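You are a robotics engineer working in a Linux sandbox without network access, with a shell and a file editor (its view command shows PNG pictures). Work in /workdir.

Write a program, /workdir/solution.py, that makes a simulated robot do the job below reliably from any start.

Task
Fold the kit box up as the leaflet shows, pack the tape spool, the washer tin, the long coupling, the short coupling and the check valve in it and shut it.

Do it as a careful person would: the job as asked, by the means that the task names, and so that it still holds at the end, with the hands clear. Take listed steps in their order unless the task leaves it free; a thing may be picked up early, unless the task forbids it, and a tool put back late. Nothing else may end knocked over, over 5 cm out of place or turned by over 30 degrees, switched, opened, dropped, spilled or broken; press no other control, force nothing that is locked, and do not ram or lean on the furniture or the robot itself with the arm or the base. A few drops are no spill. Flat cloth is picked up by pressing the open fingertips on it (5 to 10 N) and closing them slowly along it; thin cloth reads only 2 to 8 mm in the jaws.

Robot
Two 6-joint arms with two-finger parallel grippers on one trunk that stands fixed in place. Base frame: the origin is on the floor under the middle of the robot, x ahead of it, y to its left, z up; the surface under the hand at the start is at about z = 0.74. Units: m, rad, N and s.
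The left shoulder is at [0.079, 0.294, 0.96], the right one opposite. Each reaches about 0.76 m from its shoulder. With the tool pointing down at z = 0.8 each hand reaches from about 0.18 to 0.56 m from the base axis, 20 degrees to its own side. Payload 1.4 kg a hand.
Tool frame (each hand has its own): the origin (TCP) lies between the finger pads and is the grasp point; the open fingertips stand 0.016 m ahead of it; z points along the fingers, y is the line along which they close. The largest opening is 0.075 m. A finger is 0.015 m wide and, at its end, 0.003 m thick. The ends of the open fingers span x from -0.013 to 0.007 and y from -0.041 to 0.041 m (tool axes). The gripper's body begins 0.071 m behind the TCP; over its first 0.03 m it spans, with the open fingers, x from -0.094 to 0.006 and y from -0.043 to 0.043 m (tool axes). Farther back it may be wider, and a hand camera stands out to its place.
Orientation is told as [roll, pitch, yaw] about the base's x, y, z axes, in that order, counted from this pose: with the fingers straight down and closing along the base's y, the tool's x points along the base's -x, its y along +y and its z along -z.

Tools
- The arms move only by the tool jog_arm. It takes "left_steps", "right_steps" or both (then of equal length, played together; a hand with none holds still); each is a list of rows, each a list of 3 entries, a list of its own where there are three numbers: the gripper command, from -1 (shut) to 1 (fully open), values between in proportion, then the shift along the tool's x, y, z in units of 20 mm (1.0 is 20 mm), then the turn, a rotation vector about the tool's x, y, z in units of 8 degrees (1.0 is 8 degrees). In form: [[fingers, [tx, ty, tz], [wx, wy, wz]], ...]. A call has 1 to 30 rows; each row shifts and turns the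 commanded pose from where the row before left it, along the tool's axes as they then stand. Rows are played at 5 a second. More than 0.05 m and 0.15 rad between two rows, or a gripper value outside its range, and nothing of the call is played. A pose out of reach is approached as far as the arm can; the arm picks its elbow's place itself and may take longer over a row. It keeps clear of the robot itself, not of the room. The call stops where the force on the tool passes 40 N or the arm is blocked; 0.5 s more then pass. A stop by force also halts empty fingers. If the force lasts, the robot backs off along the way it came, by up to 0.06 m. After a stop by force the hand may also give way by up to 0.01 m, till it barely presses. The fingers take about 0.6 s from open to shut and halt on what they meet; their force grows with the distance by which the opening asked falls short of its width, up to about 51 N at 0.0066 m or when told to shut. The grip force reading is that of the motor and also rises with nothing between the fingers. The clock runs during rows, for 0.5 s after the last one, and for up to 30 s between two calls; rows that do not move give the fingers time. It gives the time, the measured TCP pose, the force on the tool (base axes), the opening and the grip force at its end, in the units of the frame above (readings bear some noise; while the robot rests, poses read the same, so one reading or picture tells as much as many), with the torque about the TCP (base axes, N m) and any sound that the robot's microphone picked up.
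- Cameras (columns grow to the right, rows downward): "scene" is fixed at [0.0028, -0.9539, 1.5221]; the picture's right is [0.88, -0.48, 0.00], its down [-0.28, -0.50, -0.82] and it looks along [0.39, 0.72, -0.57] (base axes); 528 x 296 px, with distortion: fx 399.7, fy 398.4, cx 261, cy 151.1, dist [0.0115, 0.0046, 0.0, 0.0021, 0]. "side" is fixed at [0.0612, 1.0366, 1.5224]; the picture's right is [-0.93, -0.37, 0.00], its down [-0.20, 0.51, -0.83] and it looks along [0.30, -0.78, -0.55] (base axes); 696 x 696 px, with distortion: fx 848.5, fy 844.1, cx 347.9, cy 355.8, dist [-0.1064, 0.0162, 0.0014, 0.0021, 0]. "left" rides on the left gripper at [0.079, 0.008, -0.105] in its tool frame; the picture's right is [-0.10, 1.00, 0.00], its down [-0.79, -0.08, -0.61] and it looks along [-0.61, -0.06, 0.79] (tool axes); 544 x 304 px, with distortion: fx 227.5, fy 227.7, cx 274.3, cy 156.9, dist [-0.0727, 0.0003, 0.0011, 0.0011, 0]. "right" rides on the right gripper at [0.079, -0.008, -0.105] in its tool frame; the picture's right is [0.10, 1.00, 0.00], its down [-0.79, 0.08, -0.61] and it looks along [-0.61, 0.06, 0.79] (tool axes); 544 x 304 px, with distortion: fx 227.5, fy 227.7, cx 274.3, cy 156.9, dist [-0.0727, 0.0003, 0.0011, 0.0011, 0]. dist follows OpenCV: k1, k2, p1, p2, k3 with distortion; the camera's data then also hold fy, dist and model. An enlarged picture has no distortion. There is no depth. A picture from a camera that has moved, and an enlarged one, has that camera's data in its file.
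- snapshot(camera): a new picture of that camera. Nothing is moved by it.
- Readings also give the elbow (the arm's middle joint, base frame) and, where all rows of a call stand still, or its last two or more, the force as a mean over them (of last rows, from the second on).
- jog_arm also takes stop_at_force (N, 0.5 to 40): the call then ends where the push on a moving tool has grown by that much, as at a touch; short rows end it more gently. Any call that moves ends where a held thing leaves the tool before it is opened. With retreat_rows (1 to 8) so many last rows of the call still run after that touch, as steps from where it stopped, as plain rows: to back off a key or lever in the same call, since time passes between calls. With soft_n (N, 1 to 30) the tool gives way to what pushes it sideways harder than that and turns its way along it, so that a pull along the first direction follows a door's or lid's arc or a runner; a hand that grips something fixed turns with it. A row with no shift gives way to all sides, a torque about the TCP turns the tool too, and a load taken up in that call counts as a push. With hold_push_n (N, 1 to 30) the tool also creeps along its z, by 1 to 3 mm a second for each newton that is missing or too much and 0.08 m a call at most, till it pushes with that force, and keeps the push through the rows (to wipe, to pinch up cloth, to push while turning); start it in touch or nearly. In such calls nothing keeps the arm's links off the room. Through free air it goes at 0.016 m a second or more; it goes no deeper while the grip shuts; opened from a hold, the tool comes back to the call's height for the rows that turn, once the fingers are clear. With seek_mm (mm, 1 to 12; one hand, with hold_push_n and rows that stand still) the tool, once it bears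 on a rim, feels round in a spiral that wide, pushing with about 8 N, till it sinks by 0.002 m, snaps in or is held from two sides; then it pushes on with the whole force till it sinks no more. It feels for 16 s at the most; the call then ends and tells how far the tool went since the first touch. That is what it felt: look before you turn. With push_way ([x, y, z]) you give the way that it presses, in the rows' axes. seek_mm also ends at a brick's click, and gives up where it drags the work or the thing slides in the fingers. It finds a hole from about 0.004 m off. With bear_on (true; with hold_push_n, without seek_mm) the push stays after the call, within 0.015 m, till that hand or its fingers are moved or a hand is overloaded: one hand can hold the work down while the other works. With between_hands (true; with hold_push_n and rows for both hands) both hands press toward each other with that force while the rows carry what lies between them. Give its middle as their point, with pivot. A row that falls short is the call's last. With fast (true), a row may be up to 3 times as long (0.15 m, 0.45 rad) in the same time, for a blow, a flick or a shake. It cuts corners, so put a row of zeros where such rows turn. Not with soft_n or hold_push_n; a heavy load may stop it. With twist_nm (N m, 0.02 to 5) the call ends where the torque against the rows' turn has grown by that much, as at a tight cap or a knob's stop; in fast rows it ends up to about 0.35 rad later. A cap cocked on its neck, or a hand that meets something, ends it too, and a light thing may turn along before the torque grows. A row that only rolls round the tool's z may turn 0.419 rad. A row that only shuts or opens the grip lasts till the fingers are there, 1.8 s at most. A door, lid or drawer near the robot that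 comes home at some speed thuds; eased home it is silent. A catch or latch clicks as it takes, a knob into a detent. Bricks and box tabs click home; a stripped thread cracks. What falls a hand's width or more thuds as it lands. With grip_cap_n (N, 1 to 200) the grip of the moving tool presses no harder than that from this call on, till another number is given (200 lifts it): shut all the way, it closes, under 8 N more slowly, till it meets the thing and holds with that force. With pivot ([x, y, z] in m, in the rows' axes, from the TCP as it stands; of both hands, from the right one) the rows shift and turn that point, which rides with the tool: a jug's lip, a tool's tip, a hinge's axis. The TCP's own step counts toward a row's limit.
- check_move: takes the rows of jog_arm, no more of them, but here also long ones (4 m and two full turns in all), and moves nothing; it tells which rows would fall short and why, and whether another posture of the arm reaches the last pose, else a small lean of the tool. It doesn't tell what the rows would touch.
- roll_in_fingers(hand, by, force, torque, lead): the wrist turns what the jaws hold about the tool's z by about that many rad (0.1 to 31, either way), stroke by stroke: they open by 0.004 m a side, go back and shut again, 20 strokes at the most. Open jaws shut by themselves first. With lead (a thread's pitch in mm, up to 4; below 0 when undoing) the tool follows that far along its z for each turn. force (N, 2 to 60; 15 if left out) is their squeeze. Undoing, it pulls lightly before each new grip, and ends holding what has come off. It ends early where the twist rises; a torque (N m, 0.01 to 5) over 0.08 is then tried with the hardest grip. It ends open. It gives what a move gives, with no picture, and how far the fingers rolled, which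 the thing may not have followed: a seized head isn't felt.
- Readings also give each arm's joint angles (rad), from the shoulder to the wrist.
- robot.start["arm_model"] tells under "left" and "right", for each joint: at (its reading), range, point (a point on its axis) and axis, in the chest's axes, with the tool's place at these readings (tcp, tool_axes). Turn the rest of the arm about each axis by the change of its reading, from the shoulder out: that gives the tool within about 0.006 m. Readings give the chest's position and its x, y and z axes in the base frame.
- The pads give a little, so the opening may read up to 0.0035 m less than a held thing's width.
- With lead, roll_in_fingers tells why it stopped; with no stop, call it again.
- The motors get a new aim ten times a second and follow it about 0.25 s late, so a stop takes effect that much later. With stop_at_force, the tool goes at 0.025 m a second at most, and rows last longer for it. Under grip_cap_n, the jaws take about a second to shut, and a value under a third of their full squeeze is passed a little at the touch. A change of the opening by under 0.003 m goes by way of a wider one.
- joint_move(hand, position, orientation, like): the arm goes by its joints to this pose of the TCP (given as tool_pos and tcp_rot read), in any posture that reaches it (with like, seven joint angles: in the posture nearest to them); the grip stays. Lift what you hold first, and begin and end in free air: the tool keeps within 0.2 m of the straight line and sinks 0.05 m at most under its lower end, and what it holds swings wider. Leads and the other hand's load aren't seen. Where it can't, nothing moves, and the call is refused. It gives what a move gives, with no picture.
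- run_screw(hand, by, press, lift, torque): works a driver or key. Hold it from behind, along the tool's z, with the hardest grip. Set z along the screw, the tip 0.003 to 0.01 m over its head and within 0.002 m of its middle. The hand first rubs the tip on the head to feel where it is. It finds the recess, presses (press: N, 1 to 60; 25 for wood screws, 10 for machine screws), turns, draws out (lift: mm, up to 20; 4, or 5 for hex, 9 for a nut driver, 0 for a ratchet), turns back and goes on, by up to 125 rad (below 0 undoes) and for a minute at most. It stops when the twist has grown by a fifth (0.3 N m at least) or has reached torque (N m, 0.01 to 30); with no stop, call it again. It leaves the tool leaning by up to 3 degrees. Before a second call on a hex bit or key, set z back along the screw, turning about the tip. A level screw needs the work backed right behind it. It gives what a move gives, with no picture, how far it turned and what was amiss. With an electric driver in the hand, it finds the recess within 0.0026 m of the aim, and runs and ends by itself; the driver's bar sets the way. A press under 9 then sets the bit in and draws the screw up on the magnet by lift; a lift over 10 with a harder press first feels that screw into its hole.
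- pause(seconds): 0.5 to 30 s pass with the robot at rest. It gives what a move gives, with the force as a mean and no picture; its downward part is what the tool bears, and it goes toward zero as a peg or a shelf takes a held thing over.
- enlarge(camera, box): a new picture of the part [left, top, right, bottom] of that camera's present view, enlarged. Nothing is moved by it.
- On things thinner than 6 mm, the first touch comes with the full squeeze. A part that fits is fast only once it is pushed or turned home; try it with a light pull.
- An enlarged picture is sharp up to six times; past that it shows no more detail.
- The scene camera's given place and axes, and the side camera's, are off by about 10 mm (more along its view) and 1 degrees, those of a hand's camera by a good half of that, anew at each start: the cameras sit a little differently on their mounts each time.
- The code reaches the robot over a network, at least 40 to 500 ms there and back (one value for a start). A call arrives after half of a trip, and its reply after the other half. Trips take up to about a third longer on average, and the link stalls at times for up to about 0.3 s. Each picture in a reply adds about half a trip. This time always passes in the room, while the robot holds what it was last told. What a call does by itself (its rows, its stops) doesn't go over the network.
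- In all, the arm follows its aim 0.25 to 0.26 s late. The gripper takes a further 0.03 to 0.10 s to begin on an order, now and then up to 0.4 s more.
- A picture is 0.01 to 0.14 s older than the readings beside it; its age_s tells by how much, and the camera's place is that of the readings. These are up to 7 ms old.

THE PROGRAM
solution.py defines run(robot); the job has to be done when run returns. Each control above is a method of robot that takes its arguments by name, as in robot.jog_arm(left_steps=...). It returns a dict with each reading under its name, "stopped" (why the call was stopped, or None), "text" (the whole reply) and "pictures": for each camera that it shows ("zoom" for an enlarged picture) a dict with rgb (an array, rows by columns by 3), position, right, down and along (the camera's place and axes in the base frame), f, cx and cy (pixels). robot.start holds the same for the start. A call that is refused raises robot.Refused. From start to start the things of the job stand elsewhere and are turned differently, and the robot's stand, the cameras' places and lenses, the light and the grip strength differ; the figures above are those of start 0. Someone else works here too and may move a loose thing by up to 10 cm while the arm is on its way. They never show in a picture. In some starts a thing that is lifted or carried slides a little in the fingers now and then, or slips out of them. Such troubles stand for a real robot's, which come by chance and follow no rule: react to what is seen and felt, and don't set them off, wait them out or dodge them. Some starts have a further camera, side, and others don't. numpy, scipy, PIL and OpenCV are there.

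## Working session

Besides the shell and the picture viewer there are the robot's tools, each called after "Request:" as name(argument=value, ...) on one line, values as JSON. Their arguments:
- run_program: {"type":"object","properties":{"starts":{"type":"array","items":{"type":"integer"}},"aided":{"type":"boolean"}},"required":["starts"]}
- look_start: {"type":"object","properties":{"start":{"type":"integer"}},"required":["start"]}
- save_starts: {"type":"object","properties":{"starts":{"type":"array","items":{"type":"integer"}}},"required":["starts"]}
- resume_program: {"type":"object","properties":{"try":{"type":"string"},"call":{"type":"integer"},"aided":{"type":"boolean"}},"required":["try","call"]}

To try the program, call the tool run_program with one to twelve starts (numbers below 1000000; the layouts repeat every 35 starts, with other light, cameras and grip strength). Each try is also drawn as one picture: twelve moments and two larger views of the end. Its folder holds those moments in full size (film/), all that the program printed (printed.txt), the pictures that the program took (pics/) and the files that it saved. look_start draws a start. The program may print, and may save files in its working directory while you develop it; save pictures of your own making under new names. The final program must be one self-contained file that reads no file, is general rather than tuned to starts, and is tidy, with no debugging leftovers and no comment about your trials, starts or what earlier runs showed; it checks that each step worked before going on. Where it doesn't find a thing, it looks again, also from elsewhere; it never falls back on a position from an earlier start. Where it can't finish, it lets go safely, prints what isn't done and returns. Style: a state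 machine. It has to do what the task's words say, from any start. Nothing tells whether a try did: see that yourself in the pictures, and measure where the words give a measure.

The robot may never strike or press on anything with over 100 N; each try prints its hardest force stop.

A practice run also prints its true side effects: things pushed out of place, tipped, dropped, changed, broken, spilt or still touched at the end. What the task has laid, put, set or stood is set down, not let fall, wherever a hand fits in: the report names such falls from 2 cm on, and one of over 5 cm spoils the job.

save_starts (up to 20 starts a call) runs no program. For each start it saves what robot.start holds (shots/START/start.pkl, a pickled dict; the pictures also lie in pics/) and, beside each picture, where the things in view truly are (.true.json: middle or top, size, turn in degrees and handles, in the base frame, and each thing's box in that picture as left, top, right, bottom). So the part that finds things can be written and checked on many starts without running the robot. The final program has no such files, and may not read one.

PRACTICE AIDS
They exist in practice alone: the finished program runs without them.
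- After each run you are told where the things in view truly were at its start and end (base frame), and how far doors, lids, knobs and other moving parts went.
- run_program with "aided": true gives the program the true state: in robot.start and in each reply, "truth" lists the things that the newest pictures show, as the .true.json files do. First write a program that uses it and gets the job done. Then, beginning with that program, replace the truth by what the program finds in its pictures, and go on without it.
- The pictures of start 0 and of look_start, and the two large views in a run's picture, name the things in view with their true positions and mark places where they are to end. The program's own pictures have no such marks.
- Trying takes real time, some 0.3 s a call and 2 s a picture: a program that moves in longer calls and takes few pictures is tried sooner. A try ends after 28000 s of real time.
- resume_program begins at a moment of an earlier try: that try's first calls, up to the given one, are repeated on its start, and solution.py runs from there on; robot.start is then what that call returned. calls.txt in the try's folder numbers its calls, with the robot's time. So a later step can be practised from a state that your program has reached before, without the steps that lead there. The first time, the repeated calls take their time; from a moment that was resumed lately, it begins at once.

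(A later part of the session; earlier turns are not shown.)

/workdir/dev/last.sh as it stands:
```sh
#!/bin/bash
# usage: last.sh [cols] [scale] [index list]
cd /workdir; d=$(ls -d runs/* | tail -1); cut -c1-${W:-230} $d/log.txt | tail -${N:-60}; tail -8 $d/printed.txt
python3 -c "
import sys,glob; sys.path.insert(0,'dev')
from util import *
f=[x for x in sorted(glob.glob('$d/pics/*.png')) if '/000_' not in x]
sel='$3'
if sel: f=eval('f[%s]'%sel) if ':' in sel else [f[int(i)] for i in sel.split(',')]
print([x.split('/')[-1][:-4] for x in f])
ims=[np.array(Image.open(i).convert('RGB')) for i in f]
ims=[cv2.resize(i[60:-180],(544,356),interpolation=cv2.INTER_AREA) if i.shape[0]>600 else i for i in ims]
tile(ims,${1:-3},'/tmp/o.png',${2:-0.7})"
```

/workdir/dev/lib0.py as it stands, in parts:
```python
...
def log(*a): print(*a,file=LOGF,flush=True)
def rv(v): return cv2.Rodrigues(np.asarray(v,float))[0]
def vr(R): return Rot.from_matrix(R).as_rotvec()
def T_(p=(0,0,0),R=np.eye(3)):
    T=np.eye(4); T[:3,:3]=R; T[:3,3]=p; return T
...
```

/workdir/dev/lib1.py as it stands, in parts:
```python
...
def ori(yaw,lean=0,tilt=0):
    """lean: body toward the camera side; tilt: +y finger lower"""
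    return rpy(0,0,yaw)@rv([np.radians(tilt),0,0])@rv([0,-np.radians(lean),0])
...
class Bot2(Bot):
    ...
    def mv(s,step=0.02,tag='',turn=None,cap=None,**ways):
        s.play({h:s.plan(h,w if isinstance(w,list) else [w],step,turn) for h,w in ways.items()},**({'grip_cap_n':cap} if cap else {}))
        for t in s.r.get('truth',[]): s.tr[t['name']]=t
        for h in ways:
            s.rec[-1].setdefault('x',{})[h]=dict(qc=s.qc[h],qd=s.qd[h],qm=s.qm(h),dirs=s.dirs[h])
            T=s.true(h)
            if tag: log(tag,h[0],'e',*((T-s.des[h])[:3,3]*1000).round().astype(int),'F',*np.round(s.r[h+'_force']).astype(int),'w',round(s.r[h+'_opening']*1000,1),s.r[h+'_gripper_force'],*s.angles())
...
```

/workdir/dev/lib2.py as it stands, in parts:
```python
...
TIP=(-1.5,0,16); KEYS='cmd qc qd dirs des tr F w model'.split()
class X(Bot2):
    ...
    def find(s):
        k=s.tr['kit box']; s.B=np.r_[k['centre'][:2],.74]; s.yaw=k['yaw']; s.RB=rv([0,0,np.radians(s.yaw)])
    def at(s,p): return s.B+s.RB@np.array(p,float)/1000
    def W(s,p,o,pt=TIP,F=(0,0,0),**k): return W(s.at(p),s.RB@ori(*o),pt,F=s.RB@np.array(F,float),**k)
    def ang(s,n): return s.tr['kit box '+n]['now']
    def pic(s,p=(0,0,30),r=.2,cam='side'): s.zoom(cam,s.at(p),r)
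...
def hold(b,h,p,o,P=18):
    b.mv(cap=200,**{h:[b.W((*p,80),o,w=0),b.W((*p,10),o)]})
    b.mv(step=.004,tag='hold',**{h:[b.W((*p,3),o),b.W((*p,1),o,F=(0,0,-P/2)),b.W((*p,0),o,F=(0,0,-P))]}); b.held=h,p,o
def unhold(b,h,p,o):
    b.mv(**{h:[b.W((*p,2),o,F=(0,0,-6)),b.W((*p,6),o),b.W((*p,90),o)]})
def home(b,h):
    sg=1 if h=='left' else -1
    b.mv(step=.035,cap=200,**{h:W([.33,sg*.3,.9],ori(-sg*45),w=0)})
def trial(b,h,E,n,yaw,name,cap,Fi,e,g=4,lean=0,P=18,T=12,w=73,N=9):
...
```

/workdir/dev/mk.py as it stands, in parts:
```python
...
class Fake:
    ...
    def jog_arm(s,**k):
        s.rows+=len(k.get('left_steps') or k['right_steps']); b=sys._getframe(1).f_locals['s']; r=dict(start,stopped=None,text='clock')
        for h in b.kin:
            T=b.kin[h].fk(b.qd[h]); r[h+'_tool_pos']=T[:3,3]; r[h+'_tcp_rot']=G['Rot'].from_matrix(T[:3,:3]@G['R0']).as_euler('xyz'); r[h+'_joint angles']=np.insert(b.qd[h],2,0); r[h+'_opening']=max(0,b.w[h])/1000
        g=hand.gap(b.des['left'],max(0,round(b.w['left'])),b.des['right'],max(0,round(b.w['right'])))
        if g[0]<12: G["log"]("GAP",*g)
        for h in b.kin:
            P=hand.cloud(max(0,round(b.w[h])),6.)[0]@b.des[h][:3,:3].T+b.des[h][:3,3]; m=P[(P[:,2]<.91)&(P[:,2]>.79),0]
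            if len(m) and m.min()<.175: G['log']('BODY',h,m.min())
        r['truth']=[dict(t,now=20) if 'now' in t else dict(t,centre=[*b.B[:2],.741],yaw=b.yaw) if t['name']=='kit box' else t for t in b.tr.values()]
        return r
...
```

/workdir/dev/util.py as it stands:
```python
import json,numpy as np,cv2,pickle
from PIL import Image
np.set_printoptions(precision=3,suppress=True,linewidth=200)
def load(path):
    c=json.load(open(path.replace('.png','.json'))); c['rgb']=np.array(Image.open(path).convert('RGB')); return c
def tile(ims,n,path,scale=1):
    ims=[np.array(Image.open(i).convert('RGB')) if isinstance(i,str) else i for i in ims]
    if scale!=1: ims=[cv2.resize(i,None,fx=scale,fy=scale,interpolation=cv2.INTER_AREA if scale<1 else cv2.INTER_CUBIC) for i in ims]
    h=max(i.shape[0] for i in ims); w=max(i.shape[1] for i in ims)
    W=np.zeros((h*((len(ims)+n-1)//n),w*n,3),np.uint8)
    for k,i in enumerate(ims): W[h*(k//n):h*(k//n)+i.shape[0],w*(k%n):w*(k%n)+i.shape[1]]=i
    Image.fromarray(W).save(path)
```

View /tmp/o.png

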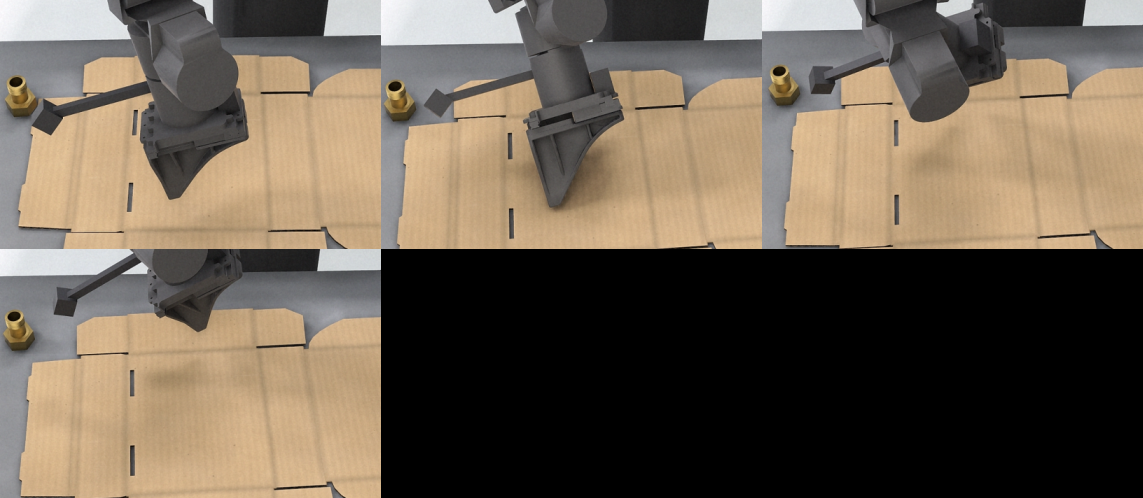

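```bash
cd /workdir
cat >> dev/lib2.py <<'EOF'
UP=np.array([0,0,1.])
def cs(a): return np.cos(np.radians(a)),np.sin(np.radians(a))
HINGE={'fw':(None,(0,-76.5),(-1,0)),'wt':('fw',(0,-127.5),(-1,0)),'iw':('wt',(0,-134.2),(-1,0)),'bw':(None,(0,76.5),(1,0)),'lid':('bw',(0,127.5),(1,0)),'flap':('lid',(0,270.5),(1,0))}
for sx in(-1,1):
    HINGE['side',sx]=(None,(sx*91.5,0),(0,-sx)); HINGE['wing',sx]=('lid',(sx*86.9,0),(0,-sx))
    for sy in(-1,1): HINGE['ear',sx,sy]=(('side',sx),(0,sy*73),(sy,0))
def frame(name,*a):
    if name is None: return np.eye(4)
    par,p,ax=HINGE[name]; p=np.r_[p,1.5]; R=rv(np.r_[ax,0]*np.radians(a[-1]))
    return frame(par,*a[:-1])@T_(p-R@p,R)
def on(b,Fr,p,z,x,lean=0,**k):
    z=np.r_[z,0.]; x=np.r_[x,0.]; R=np.c_[x,np.cross(z,x),z]@rv([0,-np.radians(lean),0]); k['F']=b.RB@np.array(k.get('F',(0,0,0)),float)
    return W(b.at((Fr@np.r_[p,1.5,1])[:3]),b.RB@Fr[:3,:3]@R,TIP,**k)
def shift(x=0,y=0,z=0): return T_((x,y,z))
def lift(b,h,E,n,yaw,name,lean=0,w=73,need=12):
    for cap,P in ((15,19),(15,19),(17,21),(17,22),(15,19)):
        o,r=trial(b,h,E,n,yaw,name,cap,0,.5,lean=lean,w=w,P=P,T=38); log(name,cap,o[-75:],r)
        if r>need: break
    b.find()
def push(b,h,C,n,yaw,name,L=51,lean=0,tilt=0,last=9):
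    n=np.r_[n,0.]; sg=np.sign(ori(yaw)[:,1]@n); o=(yaw,lean,sg*tilt); a0=b.ang(name); C=np.r_[C,1.5]; ov=min(14,L*cs(a0)[1]-1)
    def E(a,k=1):
        c,s=cs(a); e=max(0,40-a); f=(2.7+a/70)/cs(90-a-e)[0]*k
        return b.W(C+L*(UP*s-n*c)-UP*ov-n*3,o,(-1.5,sg*3,16),F=f*(n*cs(e)[0]+UP*cs(e)[1]))
    def P(a,r,f):
        c,s=cs(a); t=n*s+UP*c
        return b.W(C+r*(UP*s-n*c)-1.5*t,o,(-1.5,sg*3,16),F=f*t)
    S=C-n*(L+10)
    b.mv(cap=200,**{h:[b.W(S+UP*75,o,w=0),b.W(S+UP*(L*cs(a0)[1]-ov),o)]})
    b.mv(step=.005,**{h:[E(a0,0),E(a0,.5),E(a0+5),E(a0+15),E(max(45,a0+20))]})
    b.mv(step=.008,tag='p80',**{h:[E(60),E(80)]})
    b.mv(step=.01,tag='p135',**{h:[P(a,L-14,f) for a,f in ((100,5),(120,6),(135,7),(135,last),(135,last))]})
    b.mv(tag='up',**{h:[P(130,L-14,3),P(110,L-14,1),P(85,L-14,0),P(70,L-8,0),P(80,85,0)]})
def go(b,h,w,**k):
    """turn by way of yaw 0 when the half turn is near"""
    mid=[]
    if np.linalg.norm(vr(b.des[h][:3,:3].T@w.T[:3,:3]))>2.2: mid=[W((b.des[h][:3,3]+w.T[:3,3])/2,ori(0),(0,0,0))]
    b.mv(step=.035,turn=.13,cap=200,**{h:mid+[w]},**k)
EOF
cat > dev/e8.py <<'EOF'
def ear(b,h,sx,sy):
    b.find(); x=(0,sy*sx); lean=15*(sx>0)
    P=lambda s,e,z=0,**k:on(b,shift(z=z)@frame(('ear',sx,sy),s,e),(sx*119,sy*109),(-sx,0),x,lean,**k)
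    go(b,h,P(84,0,45,w=45)); b.mv(tag='down',**{h:[P(84,0)]})
    b.mv(cap=30,tag='clamp',**{h:[P(86,0,w=0)]*4})
    b.mv(tag='ear',**{h:[P(86,e) for e in range(10,146,15)]}); b.pic()
    b.mv(cap=200,tag='back',**{h:[P(86,e) for e in range(130,75,-10)]+[P(82,80,w=35)]*3+[P(82,80,50)]})
HL=('left',(-10,58),(-10,10,26)); HR=('right',(-10,-30),(10,10,-26))
def s_sides(b):
    b.mv(right=b.W((100,-60,90),(90,8),w=0),cap=200)
    hold(b,*HL,P=21)
    push(b,'right',(91.5,-50),(-1,0),90,'right side',lean=5,tilt=3); push(b,'right',(-91.5,-50),(1,0),90,'left side',lean=5); b.pic()
def s_ears(b):
    ear(b,'right',1,-1); ear(b,'right',-1,-1)
def s_ears2(b):
    unhold(b,*HL); go(b,'left',b.W((0,130,90),(0,))); go(b,'right',b.W((*HR[1],90),HR[2],w=0)); hold(b,*HR,P=15)
    ear(b,'left',1,1); ear(b,'left',-1,1); unhold(b,*HR)
def s_end(b): b.pic()
EOF
python3 dev/mk.py e8.py 28 sides
```

```text
runs/028_start13 call 34
dry rows 356 == sides | == ears | GAP 0.8 rail cam | GAP 0.8 rail cam | == ears2 | UNREACHABLE left [ 0.4447 -0.0627  0.7863] 0.02349841826492104 [0.7414 1.386  0.3349 1.413  1.7791 1.3463]
```

```bash
cd /workdir; python3 - <<'EOF'
s=open('dev/e8.py').read()
s=s[:s.index('def s_ears(b)')]+'''def s_drag(b):
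    h,p,o=HL; b.find(); b.mv(step=.01,tag='drag',left=[b.W((p[0],p[1]+y,0),o,F=(0,3*min(1,y/10),-12)) for y in (0,10,105)]); b.find(); unhold(b,*HL)
def s_ears(b):
    b.find(); H=('left',(0,112),HL[2]); hold(b,*H,P=13); ear(b,'right',1,-1); ear(b,'right',-1,-1); unhold(b,*H)
def s_ears2(b):
    b.find(); H=('right',(0,-112),HR[2]); go(b,'right',b.W((*H[1],90),H[2],w=0)); hold(b,*H,P=13)
    ear(b,'left',1,1); ear(b,'left',-1,1); unhold(b,*H)
def s_end(b): b.pic()
'''
open('dev/e8.py','w').write(s)
m=open('dev/mk.py').read()
m=m.replace("dict(t,centre=[*b.B[:2],.741],yaw=b.yaw)","dict(t,centre=[*getattr(b,'fake',b.B)[:2],.741],yaw=b.yaw)")
open('dev/mk.py','w').write(m)
EOF
sed -i "s/h,p,o=HL; b.find(); b.mv/h,p,o=HL; b.find(); b.fake=(.384,-.01); b.mv/" dev/e8.py; python3 dev/mk.py e8.py 28 sides
```

```text
runs/028_start13 call 34
dry rows 254 == sides | == drag | == ears | UNREACHABLE right [ 0.288  -0.1175  0.8298] 0.08954215854463898 [0.5813 0.0973 2.37   0.5868 1.6281 2.0595]
```

```bash
cd /workdir; python3 - <<'EOF'
s=open('dev/e8.py').read()
s=s.replace("P(84,0,45,w=45)","P(80,15,45,w=55)").replace("[P(84,0)]","[P(80,15)]").replace("P(86,0,w=0)","P(86,15,w=0)").replace("range(10,146,15)","range(25,146,15)")
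open('dev/e8.py','w').write(s)
EOF
python3 dev/mk.py e8.py 28 sides
```

```text
runs/028_start13 call 34
dry rows 511 == sides | == drag | == ears | == ears2 | == end
```

Request:
resume_program(try="028_start13", call=34, aided=true)

```text
start 13: the program ran to its end; ended at 237 s after 48 calls; force stops 0; side effects: none; picture: runs/030_start13/film.png
truly, at the start (base frame, m): kit box middle [0.398, -0.116, 0.741], turned 0.0 degrees; tape spool middle [0.275, 0.282, 0.748], turned 92.0 degrees; kit box inside top [0.398, -0.114, 0.743], turned 0.0 degrees; washer tin middle [0.341, 0.249, 0.75], turned -176.0 degrees; long coupling middle [0.299, -0.309, 0.761], turned 121.0 degrees; short coupling middle [0.243, -0.447, 0.754], turned 141.0 degrees; check valve middle [0.304, -0.366, 0.752], turned -172.0 degrees; kit box left front ear middle [0.28, -0.217, 0.741], turned to 0.0 degrees (shut 90.0, open 0.0); kit box inner wall middle [0.397, -0.275, 0.741], turned to 0.0 degrees (shut 90.0, open 0.0); kit box wall top middle [0.397, -0.247, 0.741], turned to 0.0 degrees (shut 90.0, open 0.0); kit box front wall middle [0.397, -0.218, 0.741], turned to 0.0 degrees (shut 90.0, open 0.0); kit box left side middle [0.281, -0.115, 0.741], turned to -0.0 degrees (shut 90.0, open 0.0); kit box right front ear middle [0.515, -0.219, 0.741], turned to -0.0 degrees (shut 90.0, open 0.0); kit box lid flap middle [0.4, 0.176, 0.741], turned to 0.0 degrees (shut 90.0, open 0.0); kit box right side middle [0.515, -0.116, 0.742], turned to -0.0 degrees (shut 90.0, open 0.0); kit box left back ear middle [0.282, -0.013, 0.741], turned to 0.0 degrees (shut 90.0, open 0.0)
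truly, at the end (base frame, m): kit box middle [0.384, -0.05, 0.742], turned -3.0 degrees; tape spool middle [0.275, 0.282, 0.748], turned 92.0 degrees; kit box inside top [0.384, -0.048, 0.743], turned -3.0 degrees; washer tin middle [0.346, 0.296, 0.75], turned -173.0 degrees; long coupling middle [0.296, -0.312, 0.761], turned 125.0 degrees; short coupling middle [0.243, -0.447, 0.754], turned 141.0 degrees; check valve middle [0.304, -0.366, 0.752], turned -172.0 degrees; kit box left back ear middle [0.316, 0.033, 0.774], turned to 78.3 degrees (shut 90.0, open 0.0); kit box wall top middle [0.377, -0.181, 0.742], turned to 0.4 degrees (shut 90.0, open 0.0); kit box front wall middle [0.379, -0.152, 0.742], turned to -0.0 degrees (shut 90.0, open 0.0); kit box left front ear middle [0.308, -0.126, 0.774], turned to 77.9 degrees (shut 90.0, open 0.0); kit box right front ear middle [0.451, -0.133, 0.774], turned to 77.7 degrees (shut 90.0, open 0.0); kit box inner wall middle [0.375, -0.21, 0.742], turned to 0.0 degrees (shut 90.0, open 0.0); kit box left side middle [0.285, -0.045, 0.766], turned to 73.1 degrees (shut 90.0, open 0.0); kit box back wall middle [0.39, 0.052, 0.742], turned to -0.0 degrees (shut 90.0, open 0.0); kit box right back ear middle [0.46, 0.025, 0.774], turned to 78.0 degrees (shut 90.0, open 0.0)
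truly, parts that move: kit box left front ear turns from 90 (shut) to 0 (open) degrees: 0 at the start, -3.7 to 144.3 on the way, 77.9 at the end; kit box inner wall turns from 90 (shut) to 0 (open) degrees: 0 at the start, 0 to 0.1 on the way, 0 at the end; kit box wall top turns from 90 (shut) to 0 (open) degrees: 0 at the start, 0 to 0.4 on the way, 0.4 at the end; kit box front wall turns from 90 (shut) to 0 (open) degrees: 0 at the start, -0.1 to 0.5 on the way, -0 at the end; kit box left side turns from 90 (shut) to 0 (open) degrees: -0 at the start, -0 to 136.5 on the way, 73.1 at the end; kit box right front ear turns from 90 (shut) to 0 (open) degrees: -0 at the start, -6.3 to 144.4 on the way, 77.7 at the end; kit box lid flap turns from 90 (shut) to 0 (open) degrees: 0 at the start, 0 to 0 on the way, 0 at the end; kit box right side turns from 90 (shut) to 0 (open) degrees: -0 at the start, -0 to 138 on the way, 74.3 at the end
```

```bash
cd /workdir; W=150 bash dev/last.sh 3 0.7
```

```text
== sides
hold l e -6 7 -1 F -1 3 22 w 0.0 45.2 ls=16.2 rs=15.4 [0.384, -0.112, 0.741, 0.0, 0]
p80 r e -7 -1 -3 F 10 2 -2 w 0.0 43.1 rs=80.5 [0.383, -0.112, 0.741, -1.0, 0]
p135 r e -13 -1 -3 F 9 2 4 w 0.0 42.8 rfe=-6.3 rs=138.0 rbe=-6.3 [0.382, -0.113, 0.741, -1.0, 0]
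up r e 1 0 3 F 0 0 -3 w 0.0 43.2 rfe=-0.9 rs=73.9 rbe=-0.9 
p80 r e -6 -5 1 F -9 -4 2 w 0.0 42.5 ls=72.2 [0.383, -0.113, 0.741, -1.0, 0]
p135 r e 4 -2 0 F -9 -2 6 w 0.0 42.2 lfe=-3.7 ls=136.5 lbe=-3.6 
up r e 1 -1 0 F 0 -1 -2 w 0.0 42.7 lfe=-1.0 ls=72.6 lbe=-1.0 
== drag
drag l e 4 -7 0 F 2 -6 9 w 0.0 45.4 ls=71.7 rs=72.8 [0.384, -0.043, 0.741, -5.0, 0]
== ears
hold l e 0 4 0 F -1 0 15 w 0.0 44.9  [0.385, -0.049, 0.742, -4.0, 0]
down r e -2 -1 3 F 0 0 2 w 55.4 0.0  
clamp r e 1 -2 -1 F 6 1 0 w 2.6 47.5 rfe=14.5 rs=85.4 [0.386, -0.049, 0.742, -4.0, 0]
ear r e -2 -3 -3 F -6 -4 -1 w 2.6 30.8 rfe=144.1 
back r e 3 -1 2 F 0 0 -2 w 35.2 0.0 rfe=77.9 rs=74.1 [0.386, -0.05, 0.741, -4.0, 0]
down r e 0 -1 1 F 0 1 4 w 55.0 0.1  
clamp r e -5 -2 1 F -4 -1 1 w 5.1 1.8 lfe=14.3 ls=79.5 [0.386, -0.05, 0.742, -4.0, 0]
ear r e 1 4 2 F 2 2 -3 w 2.6 31.6 lfe=144.1 ls=84.5 [0.385, -0.051, 0.742, -4.0, 0]
back r e 0 0 2 F 0 -1 -3 w 34.9 0.0 lfe=78.0 ls=72.8 [0.386, -0.052, 0.741, -4.0, 0]
== ears2
hold r e -6 -3 -2 F 0 0 13 w 0.0 45.0  [0.386, -0.052, 0.742, -4.0, 0]
down l e -4 3 0 F 0 -1 2 w 55.4 0.1 rs=72.9 
clamp l e 1 4 -1 F 9 -4 -2 w 5.4 0.4 rs=80.9 bw=-0.8 rbe=13.6 [0.386, -0.052, 0.742, -4.0, 1]
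ear l e -3 -2 -4 F -8 5 -1 w 2.6 30.4 rs=84.7 bw=0.0 rbe=144.0 [0.387, -0.051, 0.742, -4.0, 0]
back l e 2 0 3 F 0 0 -3 w 35.2 0.1 rs=74.3 rbe=78.1 [0.385, -0.051, 0.742, -4.0, 0]
down l e -1 1 1 F 1 1 2 w 55.0 0.0  
clamp l e -4 2 0 F -4 3 0 w 6.7 0.2 ls=81.0 lbe=13.9 
ear l e -4 3 0 F -3 3 3 w 2.2 29.4 ls=86.8 lbe=144.4 [0.384, -0.05, 0.742, -3.0, 0]
back l e 1 -1 -1 F 1 0 -3 w 35.2 0.1 ls=73.1 lbe=78.3 [0.384, -0.05, 0.741, -3.0, 0]
== end
['070_zoom', '082_zoom', '090_zoom', '102_zoom', '110_zoom', '113_zoom']
```

```bash
cd /workdir
cat > dev/e9.py <<'EOF'
HL=('left',(-10,42),(-10,10,26))
def about(p,ax,a):
    p=np.array(p,float); R=rv(np.array(ax,float)*np.radians(a)); return T_(p-R@p,R)
def s_end(b):
    b.find(); home(b,'left'); h='right'
    P=lambda s,t,z=0,**k:on(b,shift(z=z)@about((0,-76.5,1.5),(1,0,0),t)@frame(('side',-1),s),(-116,-12),(1,0),(0,-1),0,**k)
    go(b,h,P(80,0,55,w=50)); b.mv(right=[P(80,0)]); b.mv(cap=200,tag='clamp',right=[P(84,0,w=0)]*4)
    b.mv(tag='t25',right=[P(84,t,F=(0,0,-3)) for t in (5,15,25)]); b.mv(tag='t50',right=[P(84,t,F=(0,0,-3)) for t in (35,45,55)]); b.pic()
    b.mv(tag='back',right=[P(84,t) for t in (40,25,10,0)]+[P(80,0,w=35)]*3+[P(80,0,60)])
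def s_roll(b):
    b.find(); go(b,'left',b.W((*HL[1],100),HL[2],w=0)); go(b,'right',b.W((-10,-160,100),(0,0,-15),w=0)); hold(b,*HL,P=20); a0=b.ang('front wall')
    def Q(y,z,t=0,w=0,F=(0,0)): return b.W((-10,y,z),(0,0,t),(-1.5,w/2,16),F=(0,*F),w=w)
    def A(a,t,f=2):
        c,s=cs(a); d=cs(t); return Q(-76.5-106*c-20*d[1]-6*d[0],1.5+106*s-20*d[0]+6*d[1],t,F=(f*s+f*c*.5,f*c*.7))
    def B(p,w,f=4,fy=1.5,r=38):
        c,s=cs(p); return Q(-74+r*s-2*c,53+r*c+2*s,0,w,F=(f*max(c,0)+fy,-f*s))
    b.mv(right=[Q(-205,60,-35),Q(-195,22,-35),A(a0,-35,0)])
    b.mv(step=.01,tag='a60',right=[A(a0+8,-35),A(45,-32),A(60,-25)]); b.mv(step=.01,tag='a90',right=[A(75,-12),A(90,0)]); b.pic()
    b.mv(step=.01,tag='b60',right=[B(0,0),B(30,10),B(60,42)]); b.mv(step=.007,tag='b90',right=[B(90,50)]); b.pic()
    b.mv(step=.007,tag='b120',right=[B(120,42,fy=2.5)]); b.mv(step=.007,tag='b150',right=[B(135,34,fy=3),B(150,24,fy=3)]); b.pic()
    b.mv(step=.003,cap=25,tag='b180',right=[B(165,14,fy=3)]+[Q(-73,14,F=(3,-1))]*6); b.pic()
    b.mv(cap=200,tag='open',right=[Q(-58,14,w=30)]*3+[Q(-58,90,w=30)]); b.pic()
def s_end2(b): pass
EOF
python3 dev/mk.py e9.py 30 end
```

```text
runs/030_start13 call 81
dry rows 184 == end | == roll | GAP 5.0 cam plug | == end2
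```

```bash
cd /workdir; head -3 runs/030_start13/calls.txt; tail -3 runs/030_start13/calls.txt; sed -i "s/b.find(); go(b,'left',b.W((\*HL\[1\],100),HL\[2\],w=0)); go(b,'right',b.W((-10,-160,100),(0,0,-15),w=0));/b.find(); go(b,'right',b.W((-10,-160,100),(0,0,-15),w=0)); go(b,'left',b.W((*HL[1],100),HL[2],w=0));/" dev/e9.py; python3 dev/mk.py e9.py 30 end
```

```text
1 5.5 s jog_arm
2 7.8 s jog_arm
3 11.1 s jog_arm
80 233.8 s jog_arm
81 236.6 s jog_arm
82 237.0 s enlarge
runs/030_start13 call 81
dry rows 184 == end | == roll | == end2
```

Request:
resume_program(try="030_start13", call=81, aided=true)

```text
start 13: the program ran to its end; ended at 297 s after 26 calls; force stops 0; side effects: kit box is still touched; kit box inner is still touched; picture: runs/031_start13/film.png
truly, at the start (base frame, m): kit box middle [0.398, -0.116, 0.741], turned 0.0 degrees; tape spool middle [0.275, 0.282, 0.748], turned 92.0 degrees; kit box inside top [0.398, -0.114, 0.743], turned 0.0 degrees; washer tin middle [0.341, 0.249, 0.75], turned -176.0 degrees; long coupling middle [0.299, -0.309, 0.761], turned 121.0 degrees; short coupling middle [0.243, -0.447, 0.754], turned 141.0 degrees; check valve middle [0.304, -0.366, 0.752], turned -172.0 degrees; kit box left front ear middle [0.28, -0.217, 0.741], turned to 0.0 degrees (shut 90.0, open 0.0); kit box inner wall middle [0.397, -0.275, 0.741], turned to 0.0 degrees (shut 90.0, open 0.0); kit box wall top middle [0.397, -0.247, 0.741], turned to 0.0 degrees (shut 90.0, open 0.0); kit box front wall middle [0.397, -0.218, 0.741], turned to 0.0 degrees (shut 90.0, open 0.0); kit box left side middle [0.281, -0.115, 0.741], turned to -0.0 degrees (shut 90.0, open 0.0); kit box right front ear middle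 [0.515, -0.219, 0.741], turned to -0.0 degrees (shut 90.0, open 0.0); kit box lid flap middle [0.4, 0.176, 0.741], turned to 0.0 degrees (shut 90.0, open 0.0); kit box right side middle [0.515, -0.116, 0.742], turned to -0.0 degrees (shut 90.0, open 0.0); kit box left back ear middle [0.282, -0.013, 0.741], turned to 0.0 degrees (shut 90.0, open 0.0)
truly, at the end (base frame, m): kit box middle [0.389, -0.041, 0.741], turned -2.0 degrees; tape spool middle [0.275, 0.282, 0.748], turned 92.0 degrees; kit box inside top [0.389, -0.039, 0.743], turned -2.0 degrees; washer tin middle [0.346, 0.296, 0.75], turned -173.0 degrees; long coupling middle [0.296, -0.312, 0.761], turned 125.0 degrees; short coupling middle [0.243, -0.447, 0.754], turned 141.0 degrees; check valve middle [0.304, -0.366, 0.752], turned -172.0 degrees; kit box inner wall middle [0.387, -0.13, 0.819], turned to 9.7 degrees (shut 90.0, open 0.0); kit box back wall middle [0.392, 0.061, 0.741], turned to 0.2 degrees (shut 90.0, open 0.0); kit box wall top middle [0.387, -0.137, 0.792], turned to 30.8 degrees (shut 90.0, open 0.0); kit box left back ear middle [0.319, 0.04, 0.774], turned to 78.2 degrees (shut 90.0, open 0.0); kit box front wall middle [0.387, -0.128, 0.765], turned to 66.3 degrees (shut 90.0, open 0.0); kit box right back ear middle [0.464, 0.036, 0.774], turned to 77.8 degrees (shut 90.0, open 0.0); kit box left front ear middle [0.315, -0.117, 0.775], turned to 80.6 degrees (shut 90.0, open 0.0); kit box left side middle [0.29, -0.038, 0.766], turned to 71.9 degrees (shut 90.0, open 0.0); kit box right front ear middle [0.458, -0.12, 0.774], turned to 81.0 degrees (shut 90.0, open 0.0)
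truly, parts that move: kit box left front ear turns from 90 (shut) to 0 (open) degrees: 0 at the start, -3.7 to 144.3 on the way, 80.6 at the end; kit box inner wall turns from 90 (shut) to 0 (open) degrees: 0 at the start, 0 to 22.4 on the way, 9.7 at the end; kit box wall top turns from 90 (shut) to 0 (open) degrees: 0 at the start, 0 to 52.9 on the way, 30.8 at the end; kit box front wall turns from 90 (shut) to 0 (open) degrees: 0 at the start, -0.1 to 99.2 on the way, 66.3 at the end; kit box left side turns from 90 (shut) to 0 (open) degrees: -0 at the start, -0 to 136.5 on the way, 71.9 at the end; kit box right front ear turns from 90 (shut) to 0 (open) degrees: -0 at the start, -6.3 to 144.4 on the way, 81 at the end; kit box lid flap turns from 90 (shut) to 0 (open) degrees: 0 at the start, 0 to 0 on the way, 0 at the end; kit box right side turns from 90 (shut) to 0 (open) degrees: -0 at the start, -0 to 138 on the way, 74.1 at the end
```

```bash
cd /workdir; W=170 bash dev/last.sh 3 0.7
```

```text
== end
clamp r e 2 0 0 F -3 -4 1 w 1.9 59.2 lfe=77.8 ls=82.3 rfe=77.7 rs=74.3 lbe=78.3 rbe=77.9 [0.387, -0.048, 0.743, -3.0, 1]
t25 r e -6 -15 -5 F 2 3 4 w 1.9 59.4 fw=20.7 ls=84.8 bw=-1.5 [0.377, -0.075, 0.769, -3.0, 21]
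t50 r e -2 -9 -7 F -1 0 8 w 1.9 58.8 lfe=84.3 fw=49.8 ls=86.6 [0.381, -0.097, 0.8, -6.0, 50]
back r e 0 0 1 F 1 0 -2 w 34.9 0.0 lfe=77.4 iw=1.3 wt=1.3 fw=22.9 ls=73.1 bw=-0.0 [0.389, -0.041, 0.742, -2.0, 0]
== roll
hold l e -4 5 -1 F -1 2 22 w 0.0 41.6  [0.389, -0.041, 0.741, -2.0, 0]
a60 r e 2 5 1 F 0 -1 -5 w 0.0 44.7 iw=5.7 wt=6.7 fw=58.1 rfe=77.9 
a90 r e 2 5 1 F -5 -5 -1 w 0.0 45.7 lfe=88.5 wt=5.8 fw=87.1 ls=70.4 rfe=88.5 
b60 r e 5 6 4 F -1 0 7 w 41.6 0.1 lfe=116.2 iw=13.4 wt=32.3 fw=98.0 ls=68.8 rfe=117.3 
b90 r e 4 8 9 F -1 -2 10 w 49.9 0.1 lfe=127.4 iw=15.1 wt=46.8 fw=99.2 ls=71.1 rfe=127.4 
b120 r e 4 12 23 F 1 -2 17 w 41.6 0.2 lfe=130.6 iw=19.3 wt=48.6 ls=73.4 rfe=130.8 
b150 r e 6 22 35 F -2 -1 20 w 23.7 0.3 lfe=132.9 iw=22.0 wt=49.5 ls=74.6 rfe=133.1 
b180 r e 7 28 39 F 1 0 23 w 0.0 8.8 lfe=136.6 wt=52.8 ls=75.9 rfe=136.3 
open r e 3 -2 -1 F 0 0 -4 w 30.1 0.2 lfe=80.7 iw=9.7 wt=30.9 fw=66.5 ls=71.9 rfe=81.1 
== end2
['122_zoom', '132_zoom', '136_zoom', '139_zoom', '141_zoom', '143_zoom']
```

View /tmp/o.png

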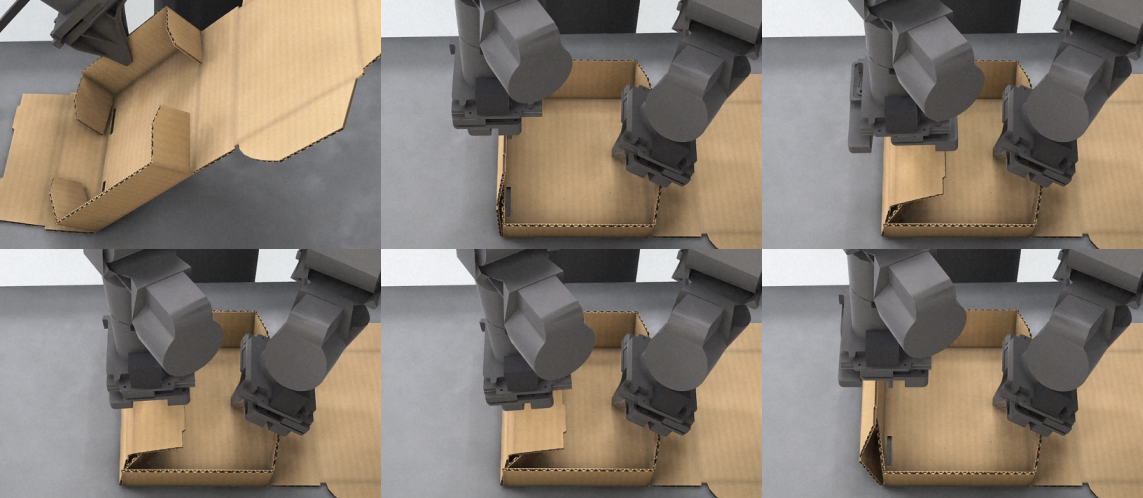

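```bash
cd /workdir
python3 - <<'EOF'
s=open('dev/e9.py').read()
s=s[:s.index("    b.mv(step=.01,tag='b60'")]+'''    b.mv(step=.01,tag='b60',right=[B(0,0,3,0),B(30,10,fy=0),B(60,42,fy=0)]); b.mv(step=.007,tag='b90',right=[B(90,50,fy=.5)]); b.pic()
    unhold(b,*HL); b.mv(tag='free',left=b.W((-60,70,110),(-60,25)))
    for sx in (-1,1):
        b.find(); P=lambda s,z=0,**k:on(b,shift(y=z*.5,z=z)@frame(('side',sx),s),(sx*118,30),(-sx,0),(0,1),28,**k)
        b.mv(left=[P(82,50,w=45),P(82)]); b.mv(tag='stand',left=[P(88,w=0)]*3+[P(94,F=(-sx*1.5,0,0))]*3); b.pic()
        b.mv(tag='let',left=[P(88,w=30)]*3+[P(88,50)])
    b.find()
'''+s[s.index("    b.mv(step=.007,tag='b120'"):]
s=s.replace("b.W((-10,y,z),(0,0,t)","b.W((-25,y,z),(0,0,t)").replace("A(90,0)]); b.pic()","A(90,0)])")
open('dev/e9.py','w').write(s)
EOF
python3 dev/mk.py e9.py 31 roll
```

```text
runs/031_start13 call 89
dry rows 198 == roll | GAP 1.0 root-1 root1 | GAP 0.7 root-1 root1 | == end2
```

```bash
cd /workdir; sed -i "s/(sx\*118,30),(-sx,0),(0,1),28/(sx*122,36),(-sx,0),(0,1),36/" dev/e9.py; python3 dev/mk.py e9.py 31 roll
```

```text
runs/031_start13 call 89
dry rows 198 == roll | == end2
```

Request:
resume_program(try="031_start13", call=89, aided=true)

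```text
start 13: the program ran to its end; ended at 323 s after 27 calls; force stops 0; side effects: kit box inner is still touched; picture: runs/032_start13/film.png
truly, at the start (base frame, m): kit box middle [0.398, -0.116, 0.741], turned 0.0 degrees; tape spool middle [0.275, 0.282, 0.748], turned 92.0 degrees; kit box inside top [0.398, -0.114, 0.743], turned 0.0 degrees; washer tin middle [0.341, 0.249, 0.75], turned -176.0 degrees; long coupling middle [0.299, -0.309, 0.761], turned 121.0 degrees; short coupling middle [0.243, -0.447, 0.754], turned 141.0 degrees; check valve middle [0.304, -0.366, 0.752], turned -172.0 degrees; kit box left front ear middle [0.28, -0.217, 0.741], turned to 0.0 degrees (shut 90.0, open 0.0); kit box inner wall middle [0.397, -0.275, 0.741], turned to 0.0 degrees (shut 90.0, open 0.0); kit box wall top middle [0.397, -0.247, 0.741], turned to 0.0 degrees (shut 90.0, open 0.0); kit box front wall middle [0.397, -0.218, 0.741], turned to 0.0 degrees (shut 90.0, open 0.0); kit box left side middle [0.281, -0.115, 0.741], turned to -0.0 degrees (shut 90.0, open 0.0); kit box right front ear middle [0.515, -0.219, 0.741], turned to -0.0 degrees (shut 90.0, open 0.0); kit box lid flap middle [0.4, 0.176, 0.741], turned to 0.0 degrees (shut 90.0, open 0.0); kit box right side middle [0.515, -0.116, 0.742], turned to -0.0 degrees (shut 90.0, open 0.0); kit box left back ear middle [0.282, -0.013, 0.741], turned to 0.0 degrees (shut 90.0, open 0.0)
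truly, at the end (base frame, m): kit box middle [0.392, -0.014, 0.741], turned -3.0 degrees; tape spool middle [0.275, 0.282, 0.748], turned 92.0 degrees; kit box inside top [0.392, -0.012, 0.743], turned -3.0 degrees; washer tin middle [0.346, 0.322, 0.75], turned -169.0 degrees; long coupling middle [0.296, -0.312, 0.761], turned 125.0 degrees; short coupling middle [0.243, -0.447, 0.754], turned 141.0 degrees; check valve middle [0.304, -0.366, 0.752], turned -172.0 degrees; kit box inner wall middle [0.388, -0.095, 0.824], turned to 1.3 degrees (shut 90.0, open 0.0); kit box wall top middle [0.388, -0.097, 0.796], turned to 10.1 degrees (shut 90.0, open 0.0); kit box right back ear middle [0.478, 0.063, 0.778], turned to 75.3 degrees (shut 90.0, open 0.0); kit box front wall middle [0.388, -0.094, 0.767], turned to 82.7 degrees (shut 90.0, open 0.0); kit box right side middle [0.498, -0.019, 0.763], turned to 55.4 degrees (shut 90.0, open 0.0); kit box left front ear middle [0.306, -0.083, 0.779], turned to 90.9 degrees (shut 90.0, open 0.0); kit box right front ear middle [0.47, -0.09, 0.779], turned to 92.6 degrees (shut 90.0, open 0.0); kit box back wall middle [0.396, 0.088, 0.741], turned to 0.0 degrees (shut 90.0, open 0.0); kit box left side middle [0.285, -0.009, 0.762], turned to 54.8 degrees (shut 90.0, open 0.0)
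truly, parts that move: kit box left front ear turns from 90 (shut) to 0 (open) degrees: 0 at the start, 0 to 156.6 on the way, 90.9 at the end; kit box inner wall turns from 90 (shut) to 0 (open) degrees: 0 at the start, 0 to 12 on the way, 1.3 at the end; kit box wall top turns from 90 (shut) to 0 (open) degrees: 0 at the start, 0 to 24.3 on the way, 10.1 at the end; kit box front wall turns from 90 (shut) to 0 (open) degrees: 0 at the start, 0 to 127.1 on the way, 82.7 at the end; kit box left side turns from 90 (shut) to 0 (open) degrees: -0 at the start, -0 to 86.6 on the way, 54.8 at the end; kit box right front ear turns from 90 (shut) to 0 (open) degrees: -0 at the start, -0 to 158.8 on the way, 92.6 at the end; kit box lid flap turns from 90 (shut) to 0 (open) degrees: 0 at the start, 0 to 0 on the way, 0 at the end; kit box right side turns from 90 (shut) to 0 (open) degrees: -0 at the start, -0 to 74.3 on the way, 55.4 at the end
```

```bash
cd /workdir; W=170 bash dev/last.sh 3 0.7
```

```text
== roll
hold l e -4 5 -1 F -2 4 23 w 0.0 41.7 lfe=77.4 iw=1.3 wt=1.2 fw=22.8 ls=73.1 rfe=77.0 rs=74.1 lbe=78.2 rbe=77.8 [0.389, -0.04, 0.741, -2.0, 0]
a60 r e 1 5 1 F -1 -2 -4 w 0.0 45.5 iw=5.5 wt=6.4 fw=57.9 rfe=77.9 [0.389, -0.041, 0.741, -2.0, 0]
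a90 r e 2 4 1 F -6 -5 1 w 0.0 45.4 lfe=88.2 fw=86.5 ls=70.3 rfe=88.3 
b60 r e -2 -8 0 F 0 -3 6 w 41.6 0.0 lfe=120.9 iw=12.0 wt=21.0 fw=99.2 ls=68.4 rfe=122.3 
b90 r e -3 -11 9 F 0 -2 11 w 49.3 0.1 lfe=140.8 wt=24.3 fw=105.9 ls=65.0 rs=66.2 
free l e -2 3 -2 F 5 -2 0 w 0.0 42.2 lfe=145.7 iw=6.7 wt=20.6 fw=111.9 ls=56.3 rfe=146.5 rs=56.7 rbe=76.8 
stand l e 13 -3 3 F -4 3 1 w 0.0 45.2 lfe=130.9 iw=4.7 wt=17.3 fw=115.8 ls=39.2 rfe=151.6 rs=52.5 [0.39, -0.041, 0.741, -2.0, 0]
let l e 1 -1 1 F -1 -1 -3 w 30.1 0.1 lfe=133.4 ls=40.4 rs=51.6 
stand l e -13 2 -7 F 8 -4 -3 w 0.0 38.4 lfe=137.4 iw=3.8 wt=15.8 fw=117.9 rfe=137.1 rs=40.3 rbe=75.3 
let l e 4 1 4 F 0 -1 -3 w 30.1 0.1 lfe=138.4 rfe=138.6 
b120 r e -1 2 10 F -1 -1 11 w 42.2 0.1 lfe=150.9 iw=1.4 wt=11.3 fw=120.9 ls=45.2 rfe=152.9 rs=46.4 [0.391, -0.03, 0.741, -2.0, 0]
b150 r e 1 15 22 F -2 -1 14 w 24.3 0.0 lfe=156.6 wt=13.9 fw=124.6 ls=42.8 rfe=158.8 rs=43.4 [0.391, -0.031, 0.741, -2.0, 0]
b180 r e 3 30 23 F -2 2 15 w 0.0 30.0 lfe=149.3 wt=10.0 fw=127.0 ls=34.7 rfe=149.5 rs=34.9 [0.391, -0.03, 0.741, -2.0, 0]
open r e 0 -3 2 F 0 1 -3 w 30.1 0.1 lfe=91.0 fw=83.2 ls=54.8 rfe=92.6 rs=55.4 [0.392, -0.014, 0.741, -3.0, 0]
== end2
['136_zoom', '142_zoom', '146_zoom', '151_zoom', '153_zoom', '155_zoom']
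```

View /tmp/o.png

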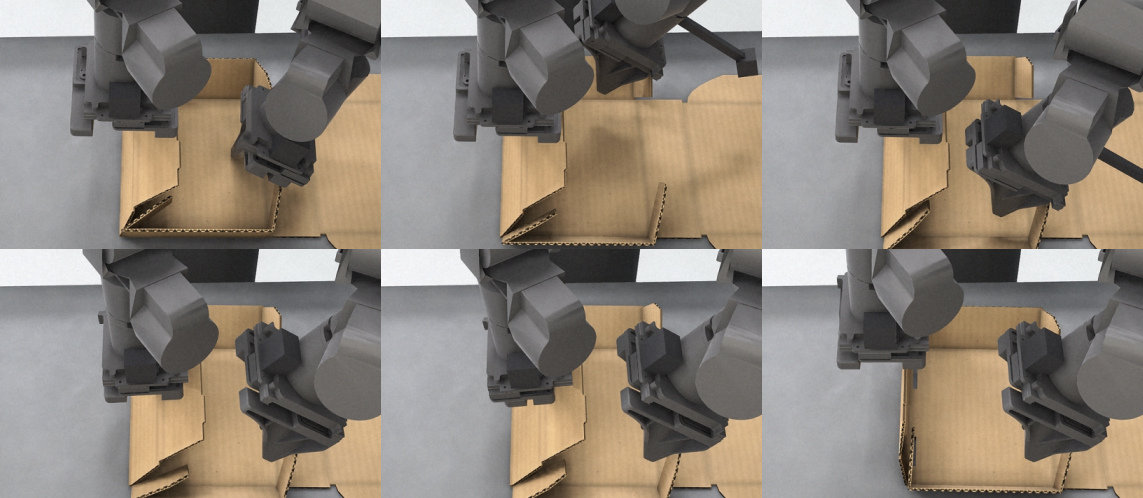

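```bash
cd /workdir
cat > dev/e10.py <<'EOF'
HL=('left',(-10,58),(-10,10,26))
def over(b,h,C,n,yaw,name,steps,L=51,lean=5):
    n=np.r_[n,0.]; sg=np.sign(ori(yaw)[:,1]@n); o=(yaw,lean,0); C=np.r_[C,1.5]
    def P(a,r,f):
        c,s=cs(a); t=n*s+UP*c
        return b.W(C+r*(UP*s-n*c)-1.5*t,o,(-1.5,sg*3,16),F=f*t)
    for end,f in steps:
        a0=b.ang(name); r=L-12
        b.mv(**{h:[P(a0-15,80,0),P(a0-20,r,0)]})
        b.mv(step=.01,tag=f'p{end} f{f}',**{h:[P(a,r,f) for a,f in ((a0,0),(110,3),(130,6),(end,7),(end,f),(end,f))]})
        b.mv(step=.008,tag='up',**{h:[P(end,r,4),P(130,r,2),P(110,r,1),P(90,r,0),P(70,L-8,0),P(80,85,0)]})
def s_drag(b):
    over(b,'right',(-91.5,-50),(1,0),90,'left side',((145,9),(150,12),(155,15),(160,19),(160,24)))
    b.mv(right=b.W((100,-60,90),(90,8),w=0),cap=200)
    over(b,'right',(91.5,-50),(-1,0),90,'right side',((155,15),(165,22))); b.pic()
def s_end(b): pass
EOF
python3 dev/mk.py e10.py 30 drag
```

```text
runs/030_start13 call 48
dry rows 327 == drag | == end
```

Request:
resume_program(try="030_start13", call=48, aided=true)

```text
start 13: the program ran to its end; ended at 208 s after 23 calls; force stops 0; side effects: kit box is still touched; picture: runs/033_start13/film.png
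truly, at the start (base frame, m): kit box middle [0.398, -0.116, 0.741], turned 0.0 degrees; tape spool middle [0.275, 0.282, 0.748], turned 92.0 degrees; kit box inside top [0.398, -0.114, 0.743], turned 0.0 degrees; washer tin middle [0.341, 0.249, 0.75], turned -176.0 degrees; long coupling middle [0.299, -0.309, 0.761], turned 121.0 degrees; short coupling middle [0.243, -0.447, 0.754], turned 141.0 degrees; check valve middle [0.304, -0.366, 0.752], turned -172.0 degrees; kit box left front ear middle [0.28, -0.217, 0.741], turned to 0.0 degrees (shut 90.0, open 0.0); kit box inner wall middle [0.397, -0.275, 0.741], turned to 0.0 degrees (shut 90.0, open 0.0); kit box wall top middle [0.397, -0.247, 0.741], turned to 0.0 degrees (shut 90.0, open 0.0); kit box front wall middle [0.397, -0.218, 0.741], turned to 0.0 degrees (shut 90.0, open 0.0); kit box left side middle [0.281, -0.115, 0.741], turned to -0.0 degrees (shut 90.0, open 0.0); kit box right front ear middle [0.515, -0.219, 0.741], turned to -0.0 degrees (shut 90.0, open 0.0); kit box lid flap middle [0.4, 0.176, 0.741], turned to 0.0 degrees (shut 90.0, open 0.0); kit box right side middle [0.515, -0.116, 0.742], turned to -0.0 degrees (shut 90.0, open 0.0); kit box left back ear middle [0.282, -0.013, 0.741], turned to 0.0 degrees (shut 90.0, open 0.0)
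truly, at the end (base frame, m): kit box middle [0.383, -0.113, 0.741], turned -1.0 degrees; tape spool middle [0.275, 0.282, 0.748], turned 92.0 degrees; kit box inside top [0.383, -0.111, 0.743], turned -1.0 degrees; washer tin middle [0.341, 0.249, 0.75], turned -176.0 degrees; long coupling middle [0.296, -0.312, 0.761], turned 125.0 degrees; short coupling middle [0.243, -0.447, 0.754], turned 141.0 degrees; check valve middle [0.304, -0.366, 0.752], turned -172.0 degrees; kit box back wall middle [0.385, -0.011, 0.741], turned to 0.2 degrees (shut 90.0, open 0.0); kit box right front ear middle [0.491, -0.212, 0.767], turned to -35.4 degrees (shut 90.0, open 0.0); kit box right side middle [0.475, -0.114, 0.767], turned to 88.6 degrees (shut 90.0, open 0.0); kit box left back ear middle [0.276, -0.017, 0.768], turned to -40.4 degrees (shut 90.0, open 0.0); kit box left side middle [0.293, -0.112, 0.767], turned to 93.6 degrees (shut 90.0, open 0.0); kit box right back ear middle [0.493, -0.018, 0.766], turned to -35.3 degrees (shut 90.0, open 0.0); kit box lid middle [0.386, 0.086, 0.742], turned to -0.2 degrees (shut 90.0, open 0.0); kit box front wall middle [0.382, -0.215, 0.742], turned to 0.1 degrees (shut 90.0, open 0.0); kit box left lid wing middle [0.279, 0.091, 0.742], turned to 0.0 degrees (shut 90.0, open 0.0)
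truly, parts that move: kit box left front ear turns from 90 (shut) to 0 (open) degrees: 0 at the start, -77.9 to 0 on the way, -40.4 at the end; kit box inner wall turns from 90 (shut) to 0 (open) degrees: 0 at the start, 0 to 0.1 on the way, 0 at the end; kit box wall top turns from 90 (shut) to 0 (open) degrees: 0 at the start, 0 to 0.1 on the way, 0 at the end; kit box front wall turns from 90 (shut) to 0 (open) degrees: 0 at the start, 0 to 0.3 on the way, 0.1 at the end; kit box left side turns from 90 (shut) to 0 (open) degrees: -0 at the start, -0 to 160.9 on the way, 93.6 at the end; kit box right front ear turns from 90 (shut) to 0 (open) degrees: -0 at the start, -38.1 to 0.1 on the way, -35.4 at the end; kit box lid flap turns from 90 (shut) to 0 (open) degrees: 0 at the start, 0 to 0 on the way, 0 at the end; kit box right side turns from 90 (shut) to 0 (open) degrees: -0 at the start, -0 to 150.2 on the way, 88.6 at the end
```

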